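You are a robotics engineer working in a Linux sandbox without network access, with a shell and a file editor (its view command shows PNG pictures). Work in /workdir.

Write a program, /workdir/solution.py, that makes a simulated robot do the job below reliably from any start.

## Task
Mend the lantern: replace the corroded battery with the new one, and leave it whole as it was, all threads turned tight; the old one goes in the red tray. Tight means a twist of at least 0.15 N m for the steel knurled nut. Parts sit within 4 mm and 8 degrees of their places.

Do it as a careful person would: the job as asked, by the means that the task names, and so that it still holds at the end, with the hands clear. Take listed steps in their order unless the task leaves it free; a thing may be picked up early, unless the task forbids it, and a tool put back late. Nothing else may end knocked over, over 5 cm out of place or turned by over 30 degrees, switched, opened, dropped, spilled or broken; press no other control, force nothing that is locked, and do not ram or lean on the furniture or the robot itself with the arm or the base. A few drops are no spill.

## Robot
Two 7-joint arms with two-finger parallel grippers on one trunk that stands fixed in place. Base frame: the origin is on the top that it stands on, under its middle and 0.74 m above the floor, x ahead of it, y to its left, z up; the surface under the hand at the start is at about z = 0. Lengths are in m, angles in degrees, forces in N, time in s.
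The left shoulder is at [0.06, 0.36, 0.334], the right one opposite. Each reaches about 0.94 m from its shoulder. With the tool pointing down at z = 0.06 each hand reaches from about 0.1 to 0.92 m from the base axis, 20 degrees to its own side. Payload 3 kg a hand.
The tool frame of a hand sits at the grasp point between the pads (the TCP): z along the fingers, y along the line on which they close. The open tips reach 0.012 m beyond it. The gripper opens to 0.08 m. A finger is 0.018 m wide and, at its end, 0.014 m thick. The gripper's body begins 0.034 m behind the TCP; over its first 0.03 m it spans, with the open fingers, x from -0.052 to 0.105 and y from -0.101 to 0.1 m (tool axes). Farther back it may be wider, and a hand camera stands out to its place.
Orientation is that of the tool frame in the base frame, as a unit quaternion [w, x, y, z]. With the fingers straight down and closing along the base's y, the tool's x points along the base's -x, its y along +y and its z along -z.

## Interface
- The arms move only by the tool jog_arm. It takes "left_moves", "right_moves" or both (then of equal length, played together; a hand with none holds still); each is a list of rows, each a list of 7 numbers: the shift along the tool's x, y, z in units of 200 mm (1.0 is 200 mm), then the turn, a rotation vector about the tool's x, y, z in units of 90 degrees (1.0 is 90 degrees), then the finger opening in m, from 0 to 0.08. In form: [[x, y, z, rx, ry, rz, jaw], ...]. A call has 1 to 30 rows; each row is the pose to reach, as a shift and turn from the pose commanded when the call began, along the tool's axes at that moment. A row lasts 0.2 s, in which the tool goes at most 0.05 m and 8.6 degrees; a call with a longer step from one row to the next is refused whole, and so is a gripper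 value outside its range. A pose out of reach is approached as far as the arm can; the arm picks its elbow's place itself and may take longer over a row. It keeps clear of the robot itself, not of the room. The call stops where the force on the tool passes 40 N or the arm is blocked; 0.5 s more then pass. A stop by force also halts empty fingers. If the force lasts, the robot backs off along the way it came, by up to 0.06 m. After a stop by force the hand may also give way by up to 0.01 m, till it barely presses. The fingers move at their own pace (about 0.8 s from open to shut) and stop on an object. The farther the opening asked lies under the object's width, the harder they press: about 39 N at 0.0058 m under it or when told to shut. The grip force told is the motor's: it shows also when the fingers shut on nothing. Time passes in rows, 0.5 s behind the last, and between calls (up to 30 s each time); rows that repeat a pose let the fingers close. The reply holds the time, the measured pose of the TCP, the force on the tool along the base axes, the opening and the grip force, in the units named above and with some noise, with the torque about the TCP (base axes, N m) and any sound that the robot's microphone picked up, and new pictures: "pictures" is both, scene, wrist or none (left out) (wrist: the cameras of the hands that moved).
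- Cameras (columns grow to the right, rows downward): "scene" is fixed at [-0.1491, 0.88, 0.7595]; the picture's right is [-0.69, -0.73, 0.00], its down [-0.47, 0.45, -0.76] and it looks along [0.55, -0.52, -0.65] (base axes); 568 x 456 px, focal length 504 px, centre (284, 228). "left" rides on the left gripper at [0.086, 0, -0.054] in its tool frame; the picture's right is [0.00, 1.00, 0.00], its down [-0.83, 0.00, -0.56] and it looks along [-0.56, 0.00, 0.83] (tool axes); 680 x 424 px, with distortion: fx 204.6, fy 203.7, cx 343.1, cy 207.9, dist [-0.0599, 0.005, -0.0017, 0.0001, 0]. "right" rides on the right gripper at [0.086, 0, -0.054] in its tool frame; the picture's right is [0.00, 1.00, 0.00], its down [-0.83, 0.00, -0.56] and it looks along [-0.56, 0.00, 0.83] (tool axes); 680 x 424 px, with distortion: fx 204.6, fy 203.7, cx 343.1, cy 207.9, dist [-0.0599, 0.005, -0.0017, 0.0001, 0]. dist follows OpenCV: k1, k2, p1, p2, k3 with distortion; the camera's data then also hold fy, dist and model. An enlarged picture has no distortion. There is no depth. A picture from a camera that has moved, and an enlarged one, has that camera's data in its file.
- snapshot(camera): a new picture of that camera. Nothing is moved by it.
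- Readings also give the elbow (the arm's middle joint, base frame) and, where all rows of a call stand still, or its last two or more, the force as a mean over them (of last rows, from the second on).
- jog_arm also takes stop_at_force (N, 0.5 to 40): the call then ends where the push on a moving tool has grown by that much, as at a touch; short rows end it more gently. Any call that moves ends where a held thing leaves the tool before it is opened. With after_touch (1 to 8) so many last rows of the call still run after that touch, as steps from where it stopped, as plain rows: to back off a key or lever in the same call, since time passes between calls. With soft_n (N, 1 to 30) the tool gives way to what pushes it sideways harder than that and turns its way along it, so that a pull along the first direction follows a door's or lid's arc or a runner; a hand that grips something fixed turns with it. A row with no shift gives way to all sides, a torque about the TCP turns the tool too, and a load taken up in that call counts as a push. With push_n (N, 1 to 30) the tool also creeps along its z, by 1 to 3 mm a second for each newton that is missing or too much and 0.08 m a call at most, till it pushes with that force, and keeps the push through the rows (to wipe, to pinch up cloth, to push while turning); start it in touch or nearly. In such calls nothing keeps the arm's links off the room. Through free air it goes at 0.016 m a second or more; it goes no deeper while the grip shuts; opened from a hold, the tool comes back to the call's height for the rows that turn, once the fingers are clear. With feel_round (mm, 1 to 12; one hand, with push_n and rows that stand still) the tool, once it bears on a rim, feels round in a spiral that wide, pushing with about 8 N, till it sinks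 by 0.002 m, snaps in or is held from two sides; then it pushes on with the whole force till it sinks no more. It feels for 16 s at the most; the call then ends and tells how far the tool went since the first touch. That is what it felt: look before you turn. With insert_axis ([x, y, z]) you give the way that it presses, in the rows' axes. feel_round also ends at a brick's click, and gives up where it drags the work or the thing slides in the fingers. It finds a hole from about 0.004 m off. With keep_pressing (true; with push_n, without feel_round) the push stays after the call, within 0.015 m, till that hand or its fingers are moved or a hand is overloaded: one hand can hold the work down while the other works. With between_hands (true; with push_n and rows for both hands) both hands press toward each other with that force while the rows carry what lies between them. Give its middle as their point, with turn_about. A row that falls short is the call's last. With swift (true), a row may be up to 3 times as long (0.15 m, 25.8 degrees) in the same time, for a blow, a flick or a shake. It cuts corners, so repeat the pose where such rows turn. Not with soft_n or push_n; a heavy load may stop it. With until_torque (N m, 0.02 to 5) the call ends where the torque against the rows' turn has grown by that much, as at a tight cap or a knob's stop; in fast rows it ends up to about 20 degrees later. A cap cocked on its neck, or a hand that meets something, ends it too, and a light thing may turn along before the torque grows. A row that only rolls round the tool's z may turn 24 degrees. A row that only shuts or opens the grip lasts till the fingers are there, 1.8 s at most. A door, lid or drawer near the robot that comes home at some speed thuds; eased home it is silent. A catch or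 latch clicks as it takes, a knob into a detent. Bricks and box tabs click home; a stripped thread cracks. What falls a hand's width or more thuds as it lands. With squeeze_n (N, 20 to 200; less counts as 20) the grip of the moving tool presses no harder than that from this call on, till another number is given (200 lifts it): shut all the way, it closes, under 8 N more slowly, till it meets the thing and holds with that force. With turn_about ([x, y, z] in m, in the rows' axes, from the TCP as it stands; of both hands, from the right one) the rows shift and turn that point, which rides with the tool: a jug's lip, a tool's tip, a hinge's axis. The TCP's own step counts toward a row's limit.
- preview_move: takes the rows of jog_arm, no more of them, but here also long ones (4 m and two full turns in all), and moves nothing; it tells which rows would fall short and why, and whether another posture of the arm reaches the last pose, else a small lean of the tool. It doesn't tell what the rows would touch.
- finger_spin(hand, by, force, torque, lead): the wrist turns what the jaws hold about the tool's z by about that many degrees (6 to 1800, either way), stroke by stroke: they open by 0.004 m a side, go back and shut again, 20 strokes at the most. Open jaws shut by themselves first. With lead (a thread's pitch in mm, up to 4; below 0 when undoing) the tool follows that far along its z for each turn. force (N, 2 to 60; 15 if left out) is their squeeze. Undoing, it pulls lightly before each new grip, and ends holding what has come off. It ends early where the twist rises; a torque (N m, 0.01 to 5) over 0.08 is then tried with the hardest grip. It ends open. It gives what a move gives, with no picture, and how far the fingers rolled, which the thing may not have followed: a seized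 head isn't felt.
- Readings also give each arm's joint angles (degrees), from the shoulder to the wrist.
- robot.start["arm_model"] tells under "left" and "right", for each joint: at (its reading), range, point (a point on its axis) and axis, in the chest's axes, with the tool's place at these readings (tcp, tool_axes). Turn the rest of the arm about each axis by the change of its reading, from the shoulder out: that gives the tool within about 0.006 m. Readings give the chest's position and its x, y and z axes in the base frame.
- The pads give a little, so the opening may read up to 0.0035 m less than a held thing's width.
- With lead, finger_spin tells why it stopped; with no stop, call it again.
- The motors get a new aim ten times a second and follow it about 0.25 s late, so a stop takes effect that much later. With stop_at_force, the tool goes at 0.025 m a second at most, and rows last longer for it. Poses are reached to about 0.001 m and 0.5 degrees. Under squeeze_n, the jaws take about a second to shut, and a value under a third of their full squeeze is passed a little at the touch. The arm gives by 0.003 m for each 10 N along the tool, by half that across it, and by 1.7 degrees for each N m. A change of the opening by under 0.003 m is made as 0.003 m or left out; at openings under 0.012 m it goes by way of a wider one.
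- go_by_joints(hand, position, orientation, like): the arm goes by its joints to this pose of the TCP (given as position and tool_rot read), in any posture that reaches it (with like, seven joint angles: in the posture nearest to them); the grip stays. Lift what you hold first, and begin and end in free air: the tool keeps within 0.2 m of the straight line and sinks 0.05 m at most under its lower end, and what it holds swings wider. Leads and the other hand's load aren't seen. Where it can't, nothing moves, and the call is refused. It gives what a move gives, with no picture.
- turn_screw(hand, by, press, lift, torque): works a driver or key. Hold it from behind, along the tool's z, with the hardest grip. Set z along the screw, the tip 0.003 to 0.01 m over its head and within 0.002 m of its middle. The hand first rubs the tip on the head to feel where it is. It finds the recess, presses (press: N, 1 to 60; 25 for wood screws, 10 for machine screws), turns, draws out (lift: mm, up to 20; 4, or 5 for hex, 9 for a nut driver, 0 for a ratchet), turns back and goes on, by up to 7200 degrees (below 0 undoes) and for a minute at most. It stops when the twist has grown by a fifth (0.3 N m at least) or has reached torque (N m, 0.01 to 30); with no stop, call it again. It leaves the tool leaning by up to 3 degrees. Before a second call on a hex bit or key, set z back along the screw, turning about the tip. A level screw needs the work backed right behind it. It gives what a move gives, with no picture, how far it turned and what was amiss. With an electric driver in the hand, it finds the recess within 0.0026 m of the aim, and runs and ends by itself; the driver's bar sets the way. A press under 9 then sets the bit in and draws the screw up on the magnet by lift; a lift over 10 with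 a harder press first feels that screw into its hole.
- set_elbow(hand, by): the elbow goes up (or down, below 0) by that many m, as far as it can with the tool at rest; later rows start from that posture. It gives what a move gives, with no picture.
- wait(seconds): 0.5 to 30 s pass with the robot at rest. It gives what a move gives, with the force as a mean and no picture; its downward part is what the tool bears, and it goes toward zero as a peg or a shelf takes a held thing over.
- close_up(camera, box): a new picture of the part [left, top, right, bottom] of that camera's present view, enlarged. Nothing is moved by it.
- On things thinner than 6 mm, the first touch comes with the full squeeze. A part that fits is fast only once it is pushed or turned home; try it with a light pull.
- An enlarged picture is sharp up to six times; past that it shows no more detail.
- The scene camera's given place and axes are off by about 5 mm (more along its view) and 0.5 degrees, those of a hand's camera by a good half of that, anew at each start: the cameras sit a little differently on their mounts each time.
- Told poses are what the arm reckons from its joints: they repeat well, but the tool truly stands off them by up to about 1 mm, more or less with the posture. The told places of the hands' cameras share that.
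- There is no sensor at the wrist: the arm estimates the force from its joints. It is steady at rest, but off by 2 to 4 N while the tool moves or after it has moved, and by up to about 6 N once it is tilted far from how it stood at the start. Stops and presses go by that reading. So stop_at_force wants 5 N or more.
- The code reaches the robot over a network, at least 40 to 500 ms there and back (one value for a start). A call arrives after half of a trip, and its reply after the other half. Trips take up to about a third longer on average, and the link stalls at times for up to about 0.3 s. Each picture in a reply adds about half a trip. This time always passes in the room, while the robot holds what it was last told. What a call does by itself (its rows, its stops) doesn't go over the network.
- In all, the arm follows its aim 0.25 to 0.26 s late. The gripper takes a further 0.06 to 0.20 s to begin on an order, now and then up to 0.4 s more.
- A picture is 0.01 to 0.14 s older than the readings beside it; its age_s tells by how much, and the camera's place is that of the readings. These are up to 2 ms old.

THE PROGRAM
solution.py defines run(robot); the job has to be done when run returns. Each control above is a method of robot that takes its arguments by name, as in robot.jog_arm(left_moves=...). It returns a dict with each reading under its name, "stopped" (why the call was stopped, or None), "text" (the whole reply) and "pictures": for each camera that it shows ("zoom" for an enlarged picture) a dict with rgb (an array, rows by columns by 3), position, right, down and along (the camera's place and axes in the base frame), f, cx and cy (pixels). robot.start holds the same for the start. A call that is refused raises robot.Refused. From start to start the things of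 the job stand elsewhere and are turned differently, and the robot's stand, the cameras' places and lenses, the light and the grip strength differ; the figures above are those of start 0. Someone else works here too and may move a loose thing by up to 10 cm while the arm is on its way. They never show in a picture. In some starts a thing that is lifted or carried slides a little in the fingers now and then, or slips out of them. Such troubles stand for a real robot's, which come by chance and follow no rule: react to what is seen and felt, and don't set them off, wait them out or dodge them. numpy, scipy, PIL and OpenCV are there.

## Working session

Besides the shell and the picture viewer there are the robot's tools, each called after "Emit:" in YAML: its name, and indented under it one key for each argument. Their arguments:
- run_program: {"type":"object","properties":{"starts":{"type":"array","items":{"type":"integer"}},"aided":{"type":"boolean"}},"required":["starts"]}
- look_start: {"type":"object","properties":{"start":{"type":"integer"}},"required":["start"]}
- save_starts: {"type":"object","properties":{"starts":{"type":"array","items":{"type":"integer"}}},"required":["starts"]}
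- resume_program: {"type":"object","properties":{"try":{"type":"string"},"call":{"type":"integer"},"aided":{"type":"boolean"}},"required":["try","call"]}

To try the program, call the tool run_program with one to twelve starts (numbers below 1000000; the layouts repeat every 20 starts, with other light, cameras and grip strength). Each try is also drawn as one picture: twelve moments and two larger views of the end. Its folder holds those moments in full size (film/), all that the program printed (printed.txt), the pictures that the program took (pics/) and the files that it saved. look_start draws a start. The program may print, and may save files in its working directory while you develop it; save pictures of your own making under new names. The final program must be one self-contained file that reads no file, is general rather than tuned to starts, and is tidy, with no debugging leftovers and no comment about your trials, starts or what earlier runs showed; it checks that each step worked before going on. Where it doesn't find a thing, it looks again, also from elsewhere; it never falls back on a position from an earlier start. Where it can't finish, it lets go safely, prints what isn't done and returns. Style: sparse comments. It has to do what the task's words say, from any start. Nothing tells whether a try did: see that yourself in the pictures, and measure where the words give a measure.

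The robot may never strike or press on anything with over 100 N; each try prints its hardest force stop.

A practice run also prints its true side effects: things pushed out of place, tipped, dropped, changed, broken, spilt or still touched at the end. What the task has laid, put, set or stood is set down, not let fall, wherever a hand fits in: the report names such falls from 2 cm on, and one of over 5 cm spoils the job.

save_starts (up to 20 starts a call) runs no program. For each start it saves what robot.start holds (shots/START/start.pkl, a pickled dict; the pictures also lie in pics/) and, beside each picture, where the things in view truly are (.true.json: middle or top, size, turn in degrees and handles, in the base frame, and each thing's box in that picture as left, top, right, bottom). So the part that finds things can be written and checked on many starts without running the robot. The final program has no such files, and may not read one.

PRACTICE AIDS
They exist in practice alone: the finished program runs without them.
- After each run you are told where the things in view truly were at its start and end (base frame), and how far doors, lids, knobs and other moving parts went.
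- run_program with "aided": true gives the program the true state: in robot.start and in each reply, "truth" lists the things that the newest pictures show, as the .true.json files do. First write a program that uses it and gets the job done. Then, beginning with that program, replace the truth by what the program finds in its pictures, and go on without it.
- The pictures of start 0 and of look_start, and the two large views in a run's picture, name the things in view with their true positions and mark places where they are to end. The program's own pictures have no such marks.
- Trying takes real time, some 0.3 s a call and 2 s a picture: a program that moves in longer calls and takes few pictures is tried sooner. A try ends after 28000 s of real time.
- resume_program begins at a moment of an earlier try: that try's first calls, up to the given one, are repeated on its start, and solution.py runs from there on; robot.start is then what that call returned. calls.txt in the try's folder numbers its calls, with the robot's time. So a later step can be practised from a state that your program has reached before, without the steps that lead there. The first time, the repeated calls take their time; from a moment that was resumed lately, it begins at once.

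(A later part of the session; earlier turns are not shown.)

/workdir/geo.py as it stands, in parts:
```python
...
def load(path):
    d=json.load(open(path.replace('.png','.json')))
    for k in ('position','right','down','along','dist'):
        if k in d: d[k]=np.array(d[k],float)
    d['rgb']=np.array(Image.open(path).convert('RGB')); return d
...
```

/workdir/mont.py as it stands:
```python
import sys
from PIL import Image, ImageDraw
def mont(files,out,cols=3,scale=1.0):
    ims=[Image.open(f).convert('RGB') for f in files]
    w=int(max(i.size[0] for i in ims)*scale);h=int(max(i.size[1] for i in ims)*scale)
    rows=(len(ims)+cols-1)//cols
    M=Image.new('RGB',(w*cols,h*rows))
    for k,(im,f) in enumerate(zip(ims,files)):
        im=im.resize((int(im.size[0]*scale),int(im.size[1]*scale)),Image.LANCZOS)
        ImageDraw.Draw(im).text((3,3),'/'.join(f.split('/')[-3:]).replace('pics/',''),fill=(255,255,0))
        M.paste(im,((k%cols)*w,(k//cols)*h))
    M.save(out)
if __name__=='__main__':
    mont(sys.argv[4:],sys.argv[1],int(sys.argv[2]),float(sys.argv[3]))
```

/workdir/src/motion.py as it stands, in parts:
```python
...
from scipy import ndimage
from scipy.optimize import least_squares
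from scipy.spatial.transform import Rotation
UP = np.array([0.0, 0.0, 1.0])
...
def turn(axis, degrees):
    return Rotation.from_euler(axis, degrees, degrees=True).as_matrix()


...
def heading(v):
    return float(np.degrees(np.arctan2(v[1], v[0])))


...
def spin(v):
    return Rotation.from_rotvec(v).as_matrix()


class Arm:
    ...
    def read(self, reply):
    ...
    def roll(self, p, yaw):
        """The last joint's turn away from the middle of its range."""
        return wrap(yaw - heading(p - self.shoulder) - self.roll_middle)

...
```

View /workdir/v/m.png

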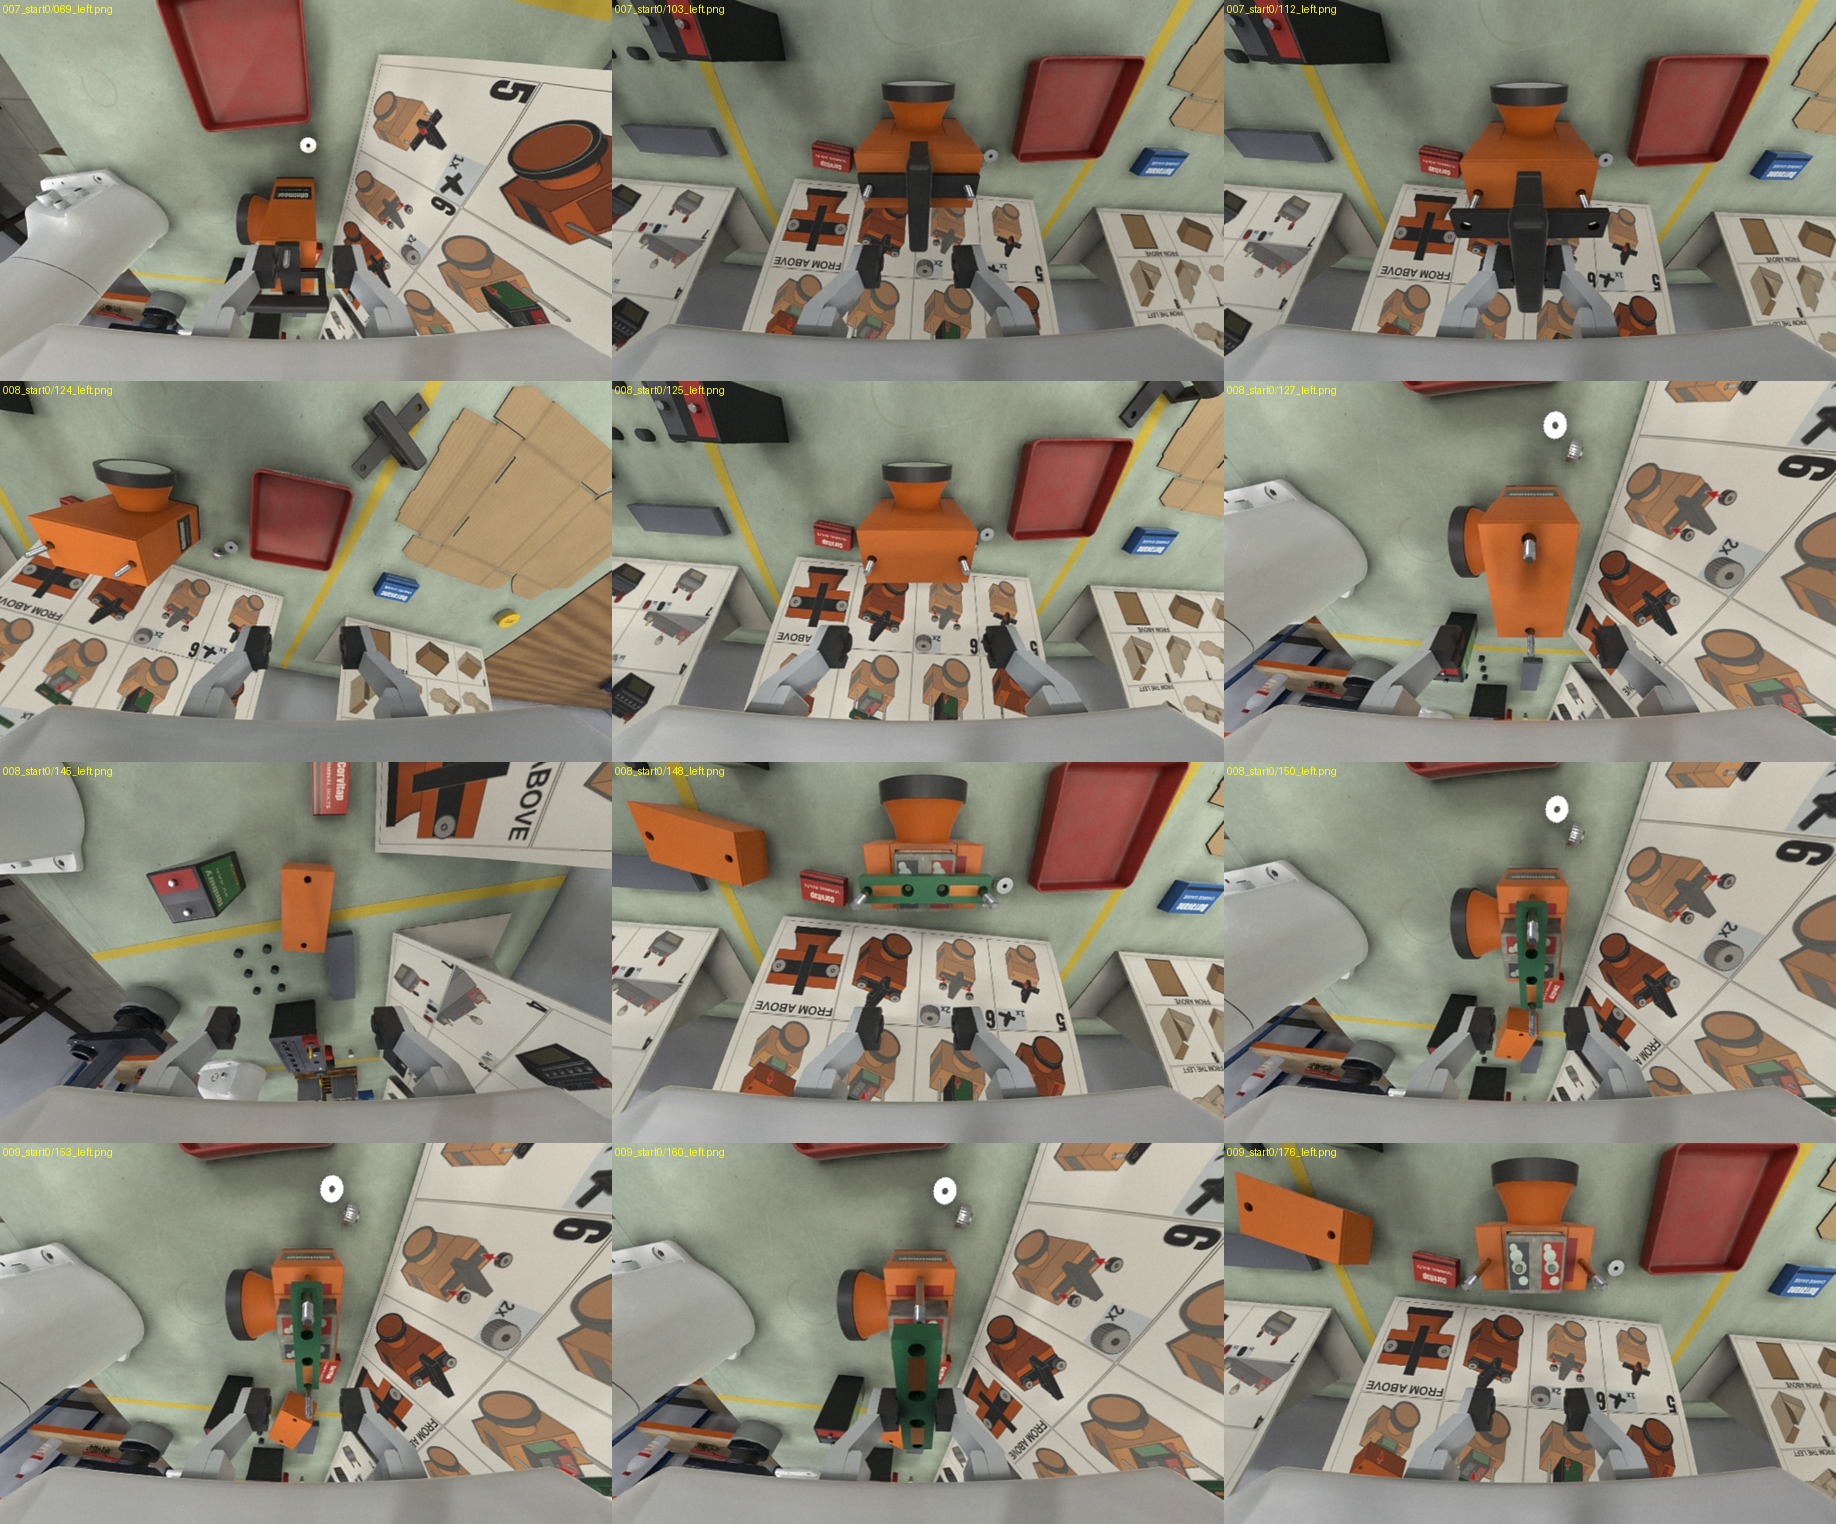

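View /workdir/v/m2.png

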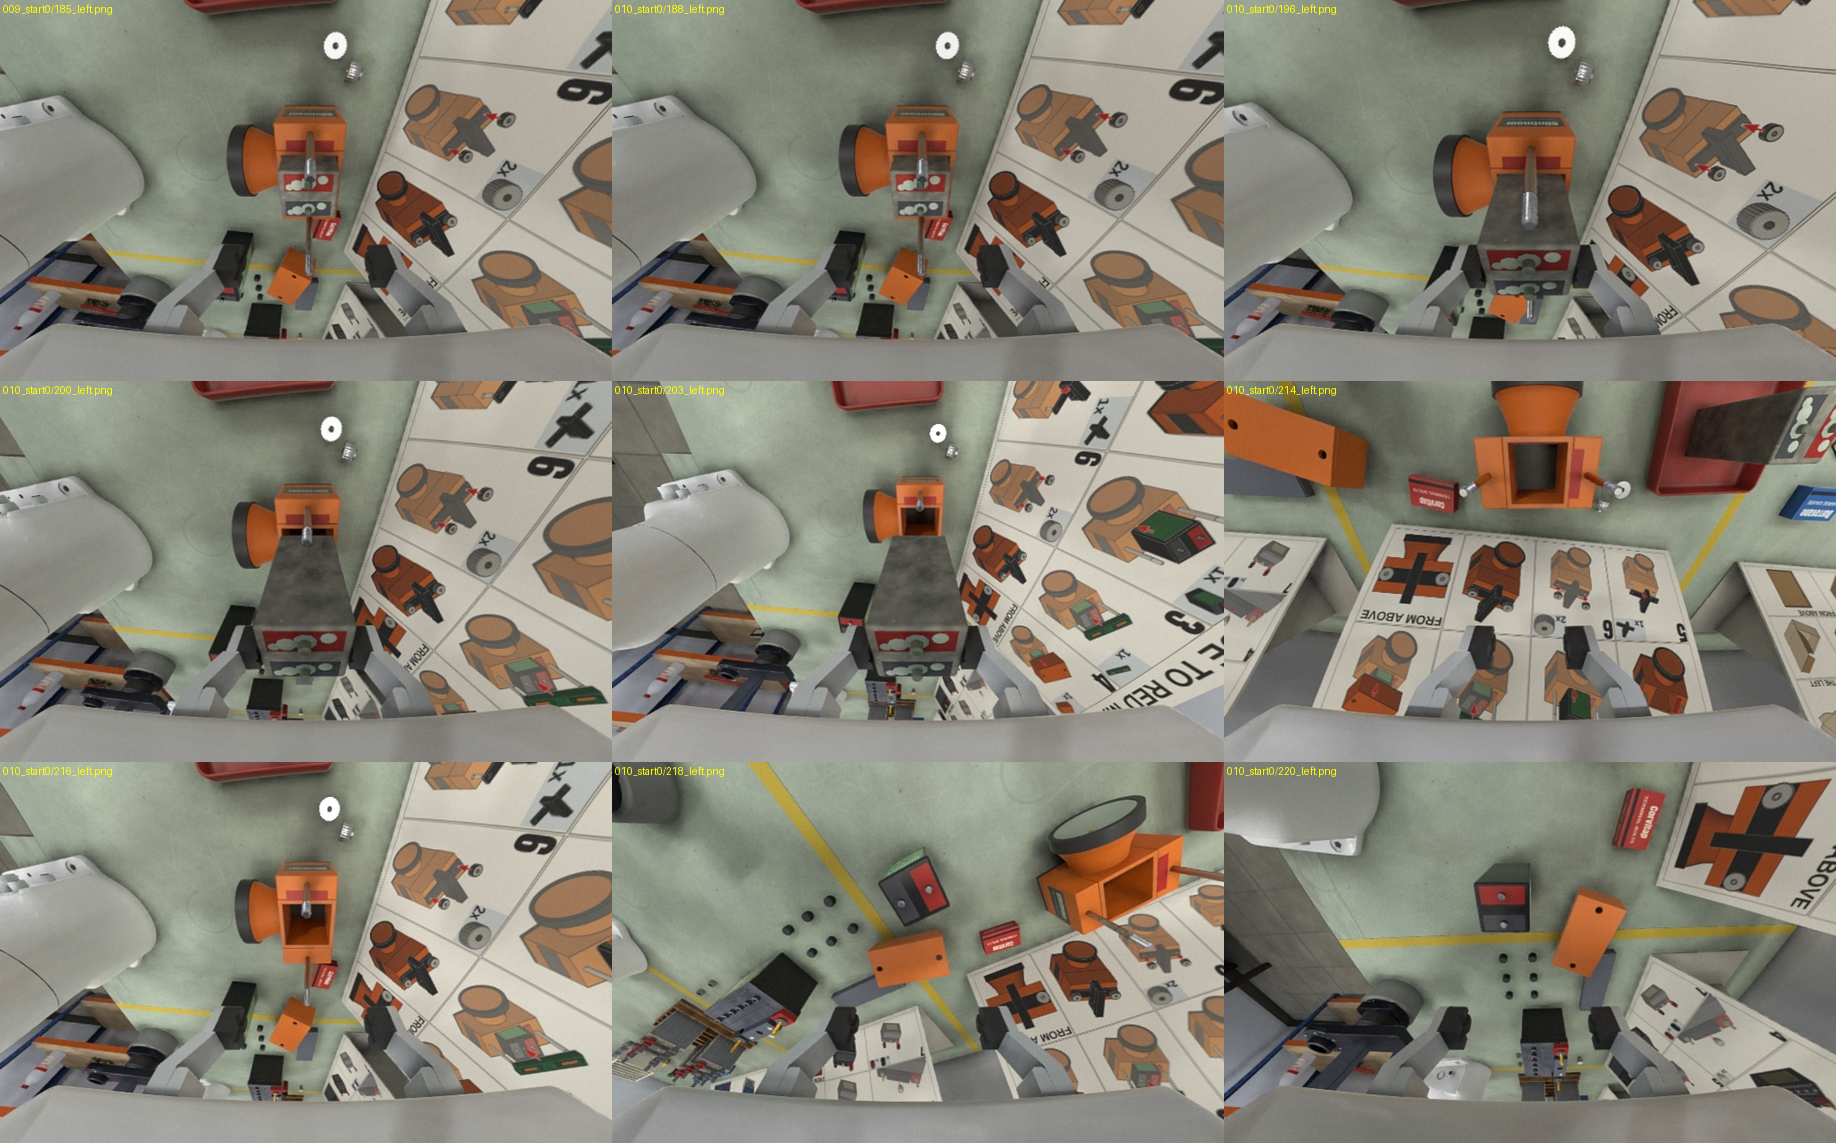

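```bash
cd /workdir; python3 mont.py v/m.png 3 0.85 runs/007_start0/pics/{064,114}_zoom.png runs/008_start0/pics/{126,149}_zoom.png runs/009_start0/pics/{162,177}_zoom.png runs/010_start0/pics/{215,217,221}_zoom.png; cat runs/010_start0/pics/221_zoom.json; cat runs/010_start0/pics/220_left.json; grep -h close_up runs/010_start0/calls.txt | tail -3
```

```text
{"position": [0.289, 0.2763, 0.2535], "right": [0.9993, -0.038, 0.0008], "down": [-0.0318, -0.8245, 0.565], "along": [-0.0208, -0.5646, -0.8251], "f": 412.4, "cx": 340.2, "cy": 314.7, "age_s": 0.1}{"position": [0.2893, 0.276, 0.2537], "right": [0.9992, -0.0413, 0.0005], "down": [-0.0343, -0.8244, 0.5649], "along": [-0.0228, -0.5644, -0.8251], "f": 204.6, "cx": 343.1, "cy": 207.9, "fy": 203.7, "dist": [-0.0599, 0.005, -0.0017, 0.0001, 0], "model": "radial", "age_s": 0.116}175 467.2 s close_up
177 470.2 s close_up
179 473.4 s close_up
```

View /workdir/v/m.png

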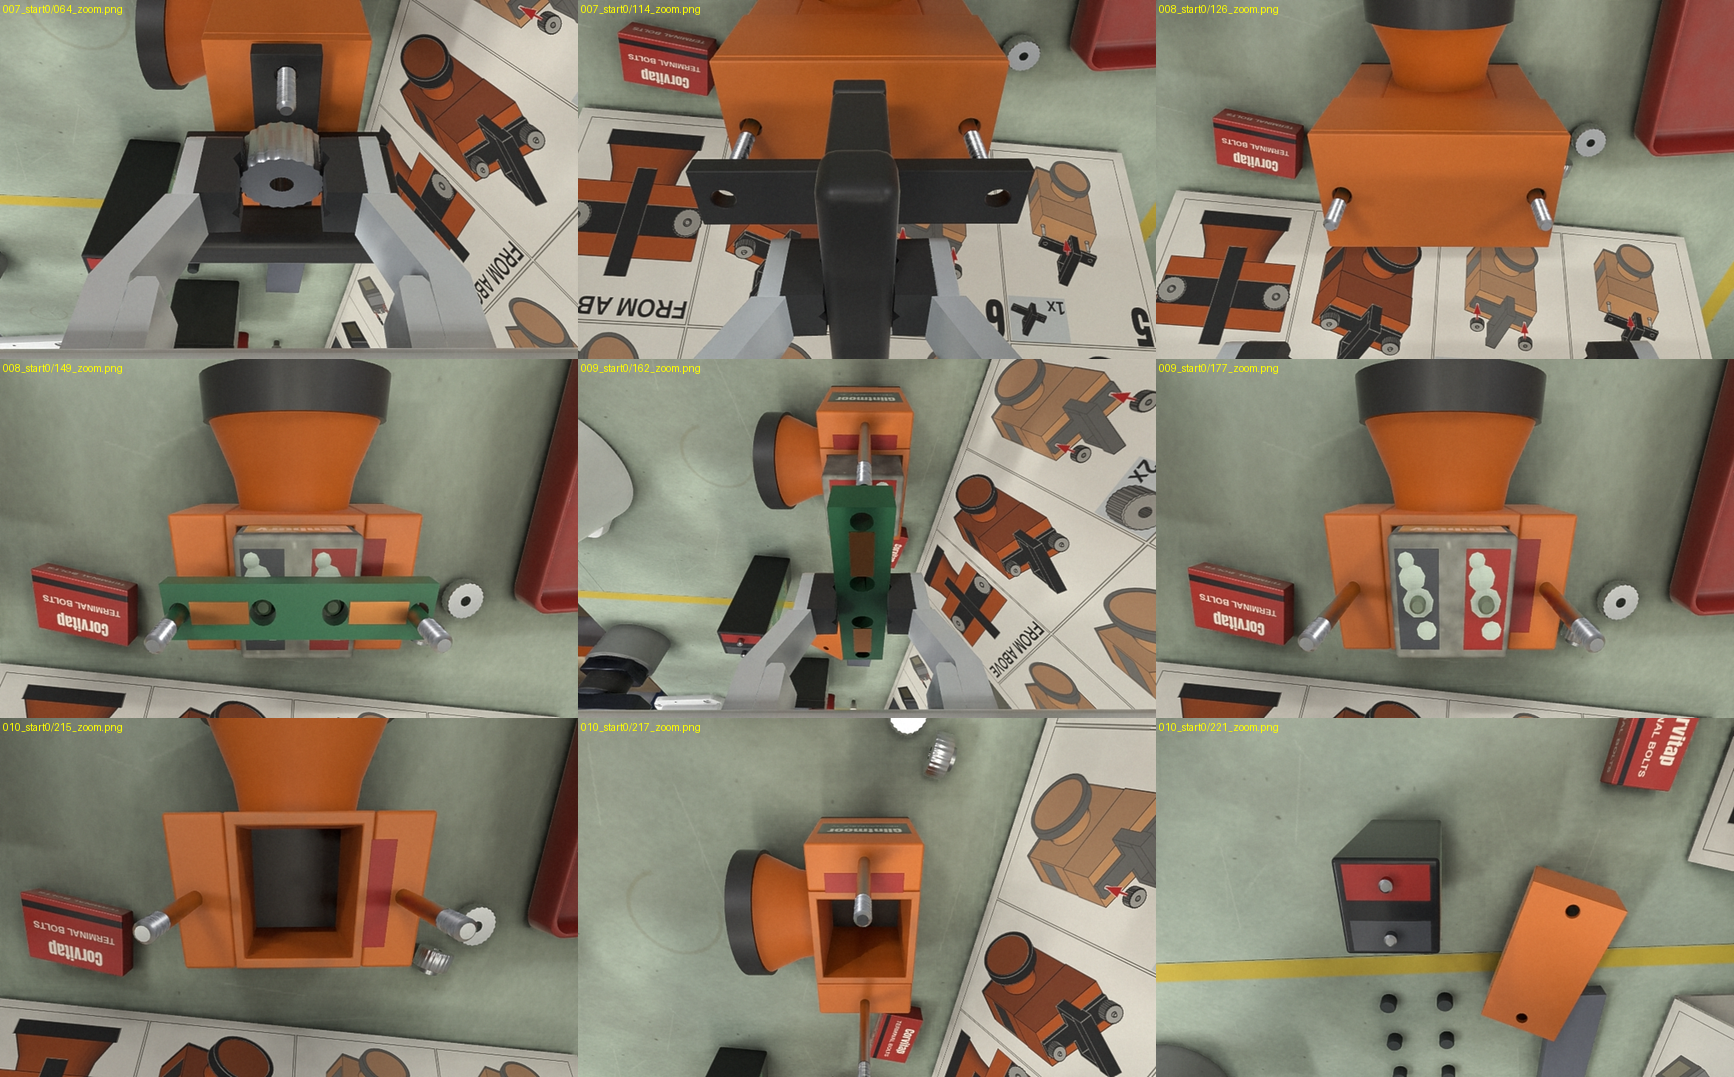

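```bash
cd /workdir; sed -i 's/^from scipy.optimize import least_squares/from scipy.spatial import ConvexHull/' src/motion.py
cat > src/camera.py <<'E'


class Pose:
    def __init__(self, p, R=np.eye(3)):
        self.p, self.R = np.array(p, float), R

    def __matmul__(self, other):
        return Pose(self.place(other.p), self.R @ other.R)

    def place(self, points):
        return np.asarray(points, float) @ self.R.T + self.p

    def local(self, points):
        return (np.asarray(points, float) - self.p) @ self.R

    def inverse(self):
        return Pose(self.local(np.zeros(3)), self.R.T)

    def nudged(self, d):
        return Pose(self.p + d[:3], spin(d[3:]) @ self.R)

    @property
    def yaw(self):
        return heading(self.R[:, 0])

    @property
    def tilt(self):
        return float(np.degrees(np.arccos(np.clip(self.R[2, 2], -1, 1))))


def standing(x, y, z=0.0, yaw=0.0):
    return Pose([x, y, z], turn('z', yaw))


class View:
    """One picture and its camera; mount is the shared estimate of how that camera sits off its told place."""

    def __init__(self, picture, mount, hidden_by=()):
        self.rgb = np.array(picture['rgb'][..., :3], np.float32)
        self.smooth = cv2.GaussianBlur(self.rgb, (0, 0), 0.8)
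        self.size = np.array(self.rgb.shape[1::-1])
        axes = np.array([picture['right'], picture['down'], picture['along']], float)
        self.told = Pose(picture['position'], Rotation.from_matrix(axes.T).as_matrix())
        self.focal = np.array([picture['f'], picture.get('fy') or picture['f']], float)
        self.centre = np.array([picture['cx'], picture['cy']], float) - PIXEL
        self.dist = np.array(picture.get('dist', np.zeros(5)), float)
        self.mount, self.hidden_by = mount, list(hidden_by)

    def camera(self, extra=0.0):
        d = self.mount + extra
        return self.told @ Pose(d[:3], spin(d[3:]))

    def project(self, points, extra=0.0):
        q = self.camera(extra).local(points)
        depth = np.maximum(q[..., 2], 1e-4)
        x, y = q[..., 0] / depth, q[..., 1] / depth
        k1, k2, p1, p2, k3 = self.dist
        r = np.minimum(x * x + y * y, 9.0)
        gain = 1 + r * (k1 + r * (k2 + r * k3))
        uv = np.stack([x * gain + 2 * p1 * x * y + p2 * (r + 2 * x * x),
                       y * gain + p1 * (r + 2 * y * y) + 2 * p2 * x * y], -1)
        return np.clip(uv * self.focal + self.centre, -1e4, 1e4)

    def inside(self, uv, margin=2):
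        return np.all((uv > margin) & (uv < self.size - 1 - margin), -1)

    def unhidden(self, points, things):
        eye, seen = self.camera().p, np.ones(len(points), bool)
        for shape, pose in [*things, *self.hidden_by]:
            seen &= ~shape.hides(pose.local(points), pose.local(eye))
        return seen


PIXEL = 0.0


def lookup(image, uv, outside=0.0):
    flat = uv.astype(np.float32).reshape(-1, uv.shape[-2], 2)
    out = cv2.remap(image, flat, None, cv2.INTER_LINEAR, borderValue=(outside,) * 4)
    return out.reshape(uv.shape[:-1] + image.shape[2:])


def grid(centre, half, cell, z):
    x = centre[0] + np.arange(-half[0], half[0] + cell / 2, cell)
    y = centre[1] + np.arange(-half[1], half[1] + cell / 2, cell)
    return np.stack(np.broadcast_arrays(x[:, None], y[None, :], z), -1)
E
cat > src/shape.py <<'E'


def box(x, y, z, corner=0.0):
    """Corner points in mm; x and y are half sizes or ranges, z is a range."""
    spans = [(-s, s) if np.isscalar(s) else s for s in (x, y, z)]
    rounding = [(1, 0, 0), (0, 1, 0), (0, 0, 1), (.707, .707, 0), (.707, 0, .707), (0, .707, .707)]
    return np.unique([[spans[k][s[k]] + (2 * s[k] - 1) * corner * (d[k] - 1) for k in range(3)]
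                      for s in np.ndindex(2, 2, 2) for d in rounding], axis=0)


def ring(x, radius, z, n=24):
    a = np.arange(n) * 2 * np.pi / n
    return np.stack([x + radius * np.cos(a), radius * np.sin(a), np.full(n, float(z))], -1)


def lathe(x, *profile):
    return np.vstack([ring(x, radius, z) for radius, z in profile])


def patch(x, y, z):
    return np.array([[x[0], -y, z], [x[1], -y, z], [x[1], y, z], [x[0], y, z]], float)


class Shape:
    """Convex pieces (colour, points in mm), and outlines (colour, points) painted on upward faces."""

    def __init__(self, pieces, marks=()):
        self.pieces, self.marks, self.planes, edges = pieces, marks, [], []
        for _, points in pieces:
            hull = ConvexHull(points / 1000)
            self.planes.append(np.unique(hull.equations.round(6), axis=0))
            for i, k in np.ndindex(len(hull.simplices), 3):
                j = hull.neighbors[i, k]
                m, n = hull.equations[[i, j], :3]
                if j > i and m @ n < 0.9999:
                    edges.append([*hull.points[np.delete(hull.simplices[i], k)], m, n])
        for _, points in marks:
            edges += [[a / 1000, b / 1000, UP, UP] for a, b in zip(points, np.roll(points, 1, 0))]
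        self.a, self.b, self.m, self.n = np.array(edges).transpose(1, 0, 2)
        bend = np.sum(self.m * self.n, 1)
        self.drawn = (bend < 0.5) | (bend == 1)
        self.corners = np.vstack([points for _, points in pieces]) / 1000

    def hides(self, points, eye):
        hidden = np.zeros(len(points), bool)
        for planes in self.planes:
            start = points @ planes[:, :3].T + planes[:, 3] + 0.0002
            rise = (eye - points) @ planes[:, :3].T
            t = -start / np.where(np.abs(rise) < 1e-12, 1e-12, rise)
            hidden |= np.where(rise < 0, t, 0).max(1, initial=0) < np.where(rise >= 0, t, 1).min(1, initial=1)
        return hidden

    def outline(self, pose, view, spacing, others=()):
        """Points on the edges that show in the view, and the directions across them in the picture."""
        sight = pose.local(view.camera().p) - self.a
        first, second = np.sum(self.m * sight, 1) > 0, np.sum(self.n * sight, 1) > 0
        shown = (first != second) | (first & self.drawn)
        a, b = pose.place(self.a[shown]), pose.place(self.b[shown])
        length = np.minimum(np.linalg.norm(view.project(a) - view.project(b), axis=1), 600)
        ends = np.cumsum(length)
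        at = np.arange(spacing / 2, ends[-1], spacing)
        k = np.searchsorted(ends, at)
        points = b[k] + (a - b)[k] * ((ends[k] - at) / length[k])[:, None]
        uv = view.project(points)
        along = view.project(points + (b - a)[k] * 0.01) - uv
        across = along[:, ::-1] * [-1, 1] / (np.linalg.norm(along, axis=1, keepdims=True) + 1e-12)
        keep = view.inside(uv) & view.unhidden(points, [(self, pose), *others])
        return points[keep], across[keep]


def nearest_edges(view, uv, across, reach):
    """For each point the offset in pixels to the likeliest edge across it, and a weight for that."""
    offsets = np.arange(-reach - 2, reach + 2.1, 0.5)
    line = uv[:, None] + offsets[:, None] * across[:, None]
    side = across[:, None, ::-1] * [-1, 1]
    profile = sum(lookup(view.smooth, line + k * side) for k in (-1.2, 0, 1.2)) / 3
    slope = np.linalg.norm(profile[:, 2:] - profile[:, :-2], axis=2)
    strength = (slope / (profile[:, 1:-1].mean(2) + 40))[:, 1:-1]
    before, here, after = slope[:, :-2], slope[:, 1:-1], slope[:, 2:]
    offsets = offsets[2:-2]
    peak = (here > before) & (here >= after) & (strength > 0.025) & view.inside(line[:, 2:-2])
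    worth = peak * strength / (strength + 0.12)
    k = np.argmax(worth * np.exp(-0.5 * (offsets / (0.7 * reach)) ** 2), 1)
    i = np.arange(len(uv))
    bow = np.minimum(before - 2 * here + after, -1e-6)[i, k]
    return offsets[k] + np.clip(0.25 * (before - after)[i, k] / bow, -0.5, 0.5), worth[i, k]


FLAT = np.array([0.02, 0.02, 1e-6, 1e-6, 1e-6, 0.3])
FREE = np.array([0.02, 0.02, 0.02, 0.2, 0.2, 0.3])
MOUNT = np.array([0.003, 0.003, 0.003, 0.006, 0.006, 0.006])


def fit(shape, pose, views, doubt=FLAT, others=(), reach=0.004, calibrate=False):
    """Move the pose till the shape's edges lie on the pictures'; returns it and the share that do."""
    moved, share = np.zeros(6), 0.0
    for stage in (1, 1, 0.7, 0.5, 0.35, 0.25, 0.15, 0.1, 0, 0):
        prior = np.concatenate([doubt, MOUNT if calibrate else np.full(6, 1e-9)])
        H = np.eye(12)
        g = -np.concatenate([moved, views[0].mount * calibrate]) / prior
        hits, total = 0.0, 1e-9
        for view in views:
            scale = view.focal[0] / np.linalg.norm(pose.place(shape.corners.mean(0)) - view.camera().p)
            span = int(np.clip(reach * stage * scale, 2, 30))
            points, across = shape.outline(pose, view, 3, others)
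            if len(points) < 5:
                continue
            uv = view.project(points)
            offset, worth = nearest_edges(view, uv, across, span)
            shifts = [view.project(pose.nudged(d).place(pose.local(points))) for d in np.eye(6) * 1e-5]
            shifts += [view.project(points, d) for d in np.eye(6) * 1e-5] if calibrate else [uv] * 6
            J = np.sum((np.array(shifts) - uv) * across, 2).T * 1e5 * prior
            weight = worth / (1 + (offset / (0.35 * span)) ** 2) / span
            H += J.T @ (J * weight[:, None])
            g += J.T @ (offset * weight)
            hits += np.sum((worth > 0) & (np.abs(offset) < 1.0))
            total += len(points)
        step = np.linalg.solve(H, g) * prior
        pose, moved, share = pose.nudged(step[:6]), moved + step[:6], hits / total
        if calibrate:
            views[0].mount += step[6:]
    return pose, share
E
cat > dev.py <<'E'
import json, pickle, glob, sys, time
for f in ('motion','camera','shape'): exec(open(f'/workdir/src/{f}.py').read())
from PIL import Image
np.set_printoptions(precision=4,suppress=True,linewidth=200)
def loadpic(path):
    d=json.load(open(path.replace('.png','.json'))); d['rgb']=np.array(Image.open(path).convert('RGB')); return d
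def draw(view, items, others=(), scale=1, crop=None, spacing=3):
    im=cv2.resize(view.rgb.astype(np.uint8),None,fx=scale,fy=scale,interpolation=cv2.INTER_CUBIC)
    allp=[]
    for shape,pose in items:
        P,_=shape.outline(pose,view,spacing,[*others,*[i for i in items if i[0] is not shape or i[1] is not pose]])
        uv=(view.project(P)+0.5)*scale-0.5; allp.append(uv)
        for u,v in uv: cv2.circle(im,(int(round(u*8)),int(round(v*8))),4,(0,255,255),-1,cv2.LINE_AA,3)
    if crop:
        a=np.vstack(allp)
        if len(a):
            lo=np.maximum(a.min(0)-crop,0).astype(int); hi=(a.max(0)+crop).astype(int); im=im[lo[1]:hi[1],lo[0]:hi[0]]
    return im
def sheet(ims,out,cols=3,w=600,h=420,labels=None):
    M=np.zeros((h*((len(ims)+cols-1)//cols),w*cols,3),np.uint8)
    for k,im in enumerate(ims):
        s=min(w/im.shape[1],h/im.shape[0]); im=cv2.resize(im,(int(im.shape[1]*s),int(im.shape[0]*s)),interpolation=cv2.INTER_AREA if s<1 else cv2.INTER_CUBIC).copy()
        if labels: cv2.putText(im,str(labels[k]),(3,14),0,0.45,(255,255,0),1,cv2.LINE_AA)
        M[k//cols*h:k//cols*h+im.shape[0],k%cols*w:k%cols*w+im.shape[1]]=im
    Image.fromarray(M).save(out)
E
cat > t2.py <<'E'
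exec(open('dev.py').read())
def body(hx=52,hy=28,top=78,well=25,sr=3,sx=43,st=147,lz=42,lr=38,l0=62,l1=75,c0=24,c1=34,m0=31.5,m1=39.5,my=19):
    lens=lambda *prof:(lathe(0,*prof)[:,[0,2,1]]*[1,-1,1]+[0,0,lz])
    return Shape([('orange',box(hx,hy,(0,top))),('orange',lens((c0,hy),(c1,l0))),('dark',lens((lr,l0),(lr,l1))),
        *[('steel',lathe(x,(sr,top),(sr,st-1),(sr-1,st))) for x in (-sx,sx)]],
        [('dark',patch((-well,well),well,top)),('red',patch((-m1,-m0),my,top))])
mount=np.zeros(6)
V=[View(loadpic(f'runs/010_start0/pics/{n}.png'),mount) for n in ('214_left','215_zoom','216_left','217_zoom','218_left','219_zoom')]
B=body()
pose=standing(0.372,0.412,0,-88)
t=time.time(); pose,sh=fit(B,pose,V,reach=0.008,calibrate=True); print(pose.p,pose.yaw,sh,mount,time.time()-t)
pose,sh=fit(B,pose,V,reach=0.003,calibrate=True); print(pose.p,pose.yaw,sh,mount)
sheet([draw(v,[(B,pose)],scale=2,crop=30) for v in V],'v/m.png',3,600,560)
E
python3 t2.py
```

```text
[ 0.3711  0.4124 -0.    ] -85.66871956581959 0.45237346746291973 [ 0.003   0.0011 -0.0014  0.0242 -0.0054  0.0053] 0.6297564506530762
[ 0.3701  0.4117 -0.    ] -85.36667229008582 0.4678178963891781 [ 0.002  -0.0023 -0.0033  0.0082 -0.0038  0.0061]
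```

View /workdir/v/m.png

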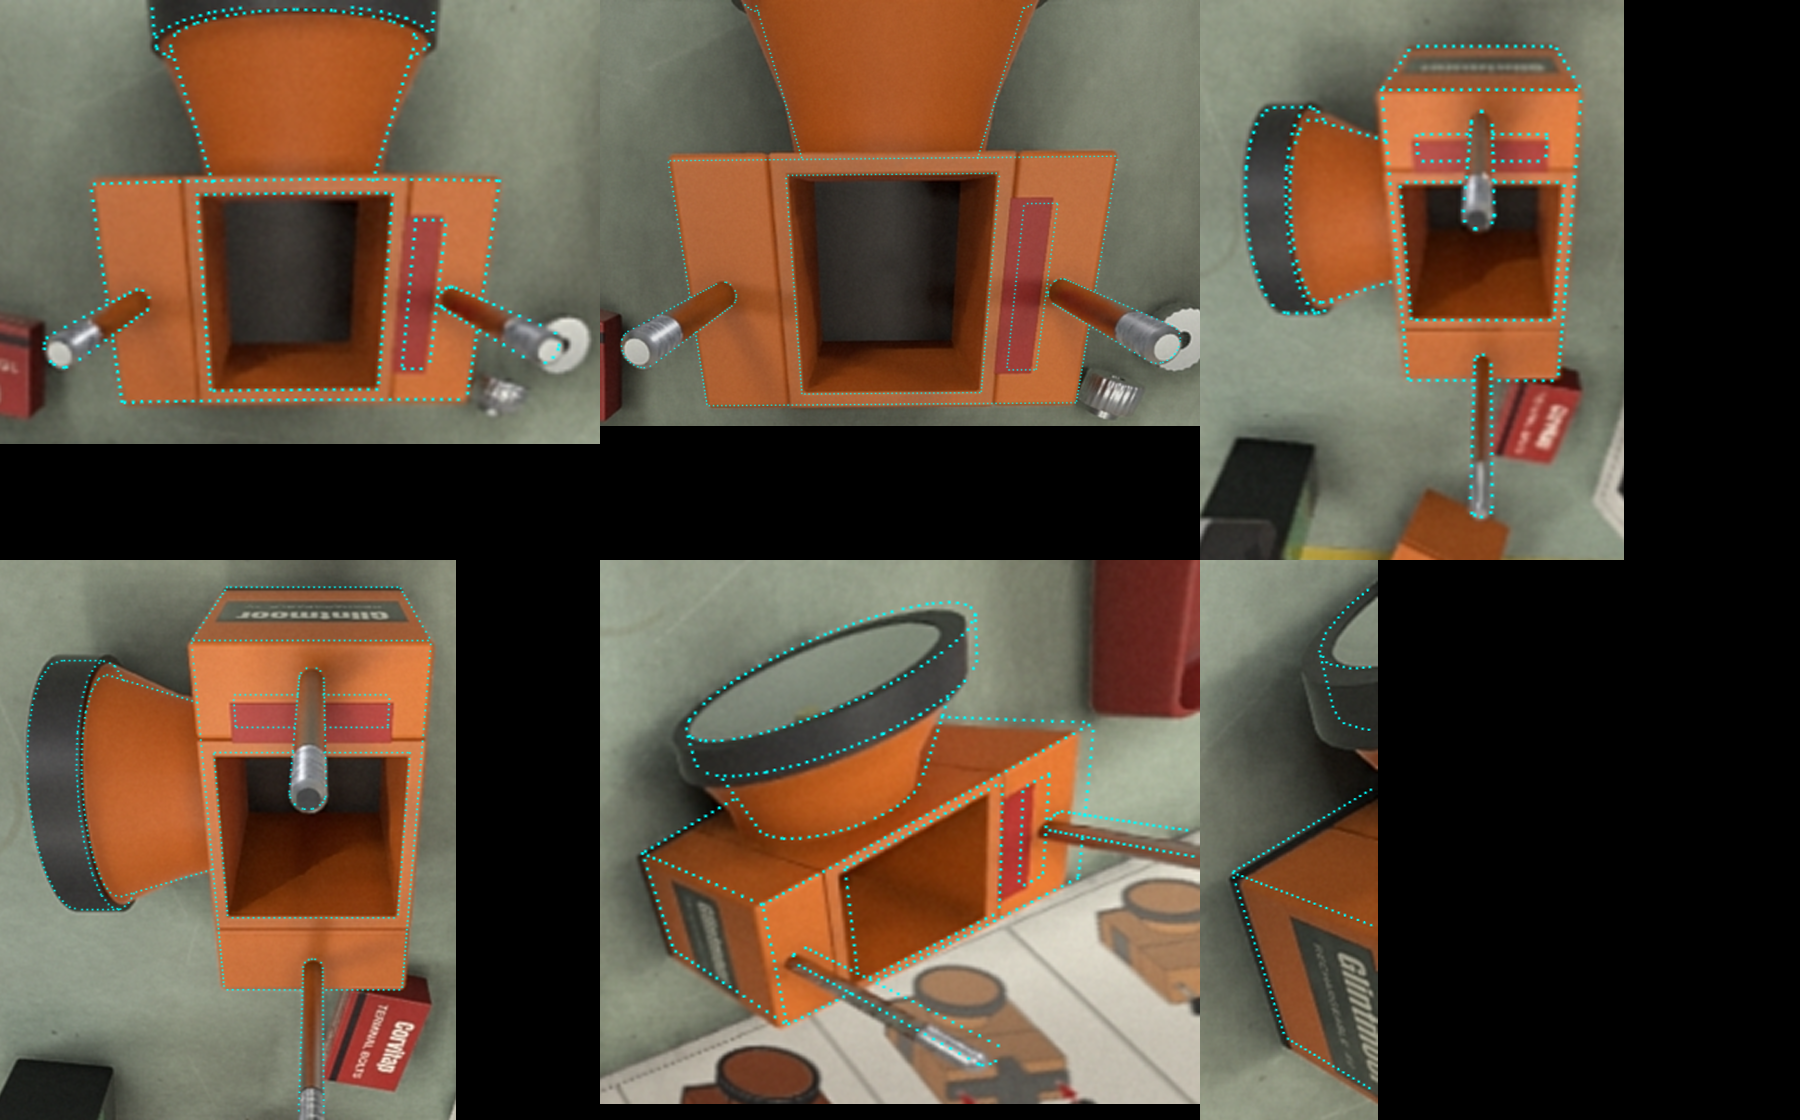

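```bash
cd /workdir; cat >> dev.py <<'E'
def onto(shape,P):
    d=shape.b-shape.a; t=np.clip(np.einsum('pek,ek->pe',P[:,None]-shape.a,d)/np.sum(d*d,1),0,1)
    Q=shape.a+t[...,None]*d; k=np.argmin(np.sum((Q-P[:,None])**2,2),1); return Q[np.arange(len(P)),k]
def dimfit(make,dims,free,groups,calibrate=True,stages=(0.002,0.002,0.001,0.001,0.0005,0.0005,0,0),sig=3.0):
    """groups: [pose,views,doubt,others]"""
    dims=dict(dims); nd=len(free); mounts=[]
    for g in groups:
        if not any(g[1][0].mount is m for m in mounts): mounts.append(g[1][0].mount)
    for reach in stages:
        S=make(**dims); Sd=[make(**{**dims,k:dims[k]+0.05}) for k in free]
        prior=np.concatenate([np.full(nd,sig)]+[MOUNT if calibrate else np.full(6,1e-9)]*len(mounts)+[g[2] for g in groups]); n=len(prior)
        H=np.eye(n); gr=np.zeros(n); st=[]
        for gi,(pose,views,doubt,others) in enumerate(groups):
            mi=[i for i,m in enumerate(mounts) if m is views[0].mount][0]
            for v in views:
                scale=v.focal[0]/np.linalg.norm(pose.place(S.corners.mean(0))-v.camera().p); span=int(np.clip(reach*scale,2,30))
                P,ac=S.outline(pose,v,3,others(pose) if callable(others) else others)
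                if len(P)<5: continue
                uv=v.project(P); off,w=nearest_edges(v,uv,ac,span); Pl=pose.local(P)
                J=np.zeros((len(P),n))
                for k in range(nd): J[:,k]=np.sum((v.project(pose.place(onto(Sd[k],Pl)))-uv)*ac,1)/0.05
                for k,d in enumerate(np.eye(6)*1e-5):
                    J[:,nd+6*mi+k]=np.sum((v.project(P,d)-uv)*ac,1)*1e5
                    J[:,nd+6*len(mounts)+6*gi+k]=np.sum((v.project(pose.nudged(d).place(Pl))-uv)*ac,1)*1e5
                J*=prior; W=w/(1+(off/(0.35*span))**2)/span
                H+=J.T@(J*W[:,None]); gr+=J.T@(off*W); st.append((round(float(np.mean((w>0)&(abs(off)<1))),2),round(float(np.median(abs(off[w>0]))),2)))
        step=np.linalg.solve(H,gr)*prior
        for k,name in enumerate(free): dims[name]+=step[k]
        for mi,m in enumerate(mounts): m+=step[nd+6*mi:nd+6*mi+6]
        for gi,g in enumerate(groups): o=nd+6*len(mounts)+6*gi; g[0]=g[0].nudged(step[o:o+6])
    sd=np.sqrt(np.diag(np.linalg.inv(H)))*prior
    print({k:(round(float(dims[k]),2),round(float(sd[i]),2)) for i,k in enumerate(free)}); print(st)
    for m in mounts: print('mount',m)
    for g in groups: print('  pose',g[0].p,round(g[0].yaw,2),round(g[0].tilt,2))
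    return dims
E
cat > t2.py <<'E'
exec(open('dev.py').read())
D=dict(hx=52,hy=29,top=78,well=25,sr=3,sx=43,st=147,lz=42,lr=39,l0=62,l1=75,c0=24,c1=36,m0=29,m1=38,my=20,ch=0.8)
def body(hx,hy,top,well,sr,sx,st,lz,lr,l0,l1,c0,c1,m0,m1,my,ch):
    lens=lambda *prof:(lathe(0,*prof)[:,[0,2,1]]*[1,-1,1]+[0,0,lz])
    return Shape([('orange',box(hx,hy,(0,top))),('orange',lens((c0,hy),(c1,l0))),('dark',lens((lr,l0),(lr,l1))),
        *[('steel',lathe(x,(sr,top),(sr,st-ch),(sr-ch,st))) for x in (-sx,sx)]],
        [('dark',patch((-well,well),well,top)),('red',patch((-m1,-m0),my,top))])
mount=np.zeros(6)
V=[View(loadpic(f'runs/010_start0/pics/{n}.png'),mount) for n in ('214_left','215_zoom','216_left','217_zoom','218_left','220_left')]
pose=standing(0.370,0.412,0,-85.4)
G=[[pose,V[:4],FLAT,()]]
D=dimfit(body,D,[k for k in D if k not in('sx',)],G)
D=dimfit(body,D,[k for k in D if k not in('sx',)],G)
B=body(**D)
for v in V[:5]:
    p,sh=fit(B,G[0][0],[v],reach=0.005); print(p.p,p.yaw,sh)
sheet([draw(v,[(B,G[0][0])],scale=2,crop=30) for v in V[:5]],'v/m.png',3,600,560)
E
python3 t2.py; grep -n "lantern" runs/010_start0/printed.txt | tail -8
```

```text
{'hx': (52.5, 0.23), 'hy': (27.69, 0.14), 'top': (79.4, 1.59), 'well': (24.05, 0.11), 'sr': (2.62, 0.07), 'st': (145.94, 1.14), 'lz': (46.44, 1.66), 'lr': (35.83, 0.26), 'l0': (57.84, 0.32), 'l1': (71.52, 0.4), 'c0': (20.47, 0.38), 'c1': (34.7, 0.33), 'm0': (24.22, 0.15), 'm1': (34.45, 0.4), 'my': (19.39, 0.22), 'ch': (2.64, 1.12)}
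[(0.43, 0.73), (0.39, 0.59), (0.74, 0.47), (0.72, 0.35)]
mount [-0.0003 -0.0034  0.0031 -0.0005  0.005   0.0036]
  pose [0.3694 0.4131 0.    ] -84.96 0.0
{'hx': (52.68, 0.2), 'hy': (27.77, 0.12), 'top': (79.31, 1.3), 'well': (24.07, 0.1), 'sr': (2.59, 0.07), 'st': (146.19, 0.78), 'lz': (48.46, 1.38), 'lr': (36.43, 0.24), 'l0': (56.88, 0.26), 'l1': (70.65, 0.34), 'c0': (20.12, 0.38), 'c1': (35.2, 0.26), 'm0': (24.19, 0.13), 'm1': (34.02, 0.15), 'my': (19.44, 0.23), 'ch': (1.21, 0.76)}
[(0.44, 0.6), (0.42, 0.38), (0.82, 0.46), (0.78, 0.29)]
mount [-0.0007 -0.0031  0.0028  0.001   0.0062  0.0045]
  pose [0.3692 0.4131 0.    ] -84.96 0.0
[0.3713 0.4135 0.    ] -82.82925526157703 0.4073226544613105
[ 0.3706  0.4133 -0.    ] -83.13963919150547 0.24242424242395988
[ 0.3688  0.4131 -0.    ] -84.87442188632319 0.8068459657681984
[ 0.3692  0.4131 -0.    ] -85.00458280287249 0.7651331719119067
[0.3676 0.4092 0.    ] -85.85098532834301 0.43174061433373423
56:      lantern hood [0.358, 0.152, 0.03] [0.106, 0.058, 0.047] -106.0 15 [0.0, 0.061]
57:      lantern handle [0.171, 0.68, 0.022] [0.104, 0.084, 0.044] -21.0 0 [0.0, 0.044]
71:      orange lantern [0.347, 0.409, 0.074] [0.104, 0.104, 0.147] -85.0 0 [0.0, 0.147]
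74:      lantern hood [0.358, 0.152, 0.03] [0.106, 0.058, 0.047] -106.0 15 [0.0, 0.061]
75:      lantern handle [0.171, 0.68, 0.022] [0.104, 0.084, 0.044] -21.0 0 [0.0, 0.044]
84:      orange lantern [0.347, 0.409, 0.074] [0.104, 0.104, 0.147] -85.0 0 [0.0, 0.147]
87:      lantern hood [0.358, 0.152, 0.03] [0.106, 0.058, 0.047] -106.0 15 [0.0, 0.061]
88:      lantern handle [0.171, 0.68, 0.022] [0.104, 0.084, 0.044] -21.0 0 [0.0, 0.044]
```

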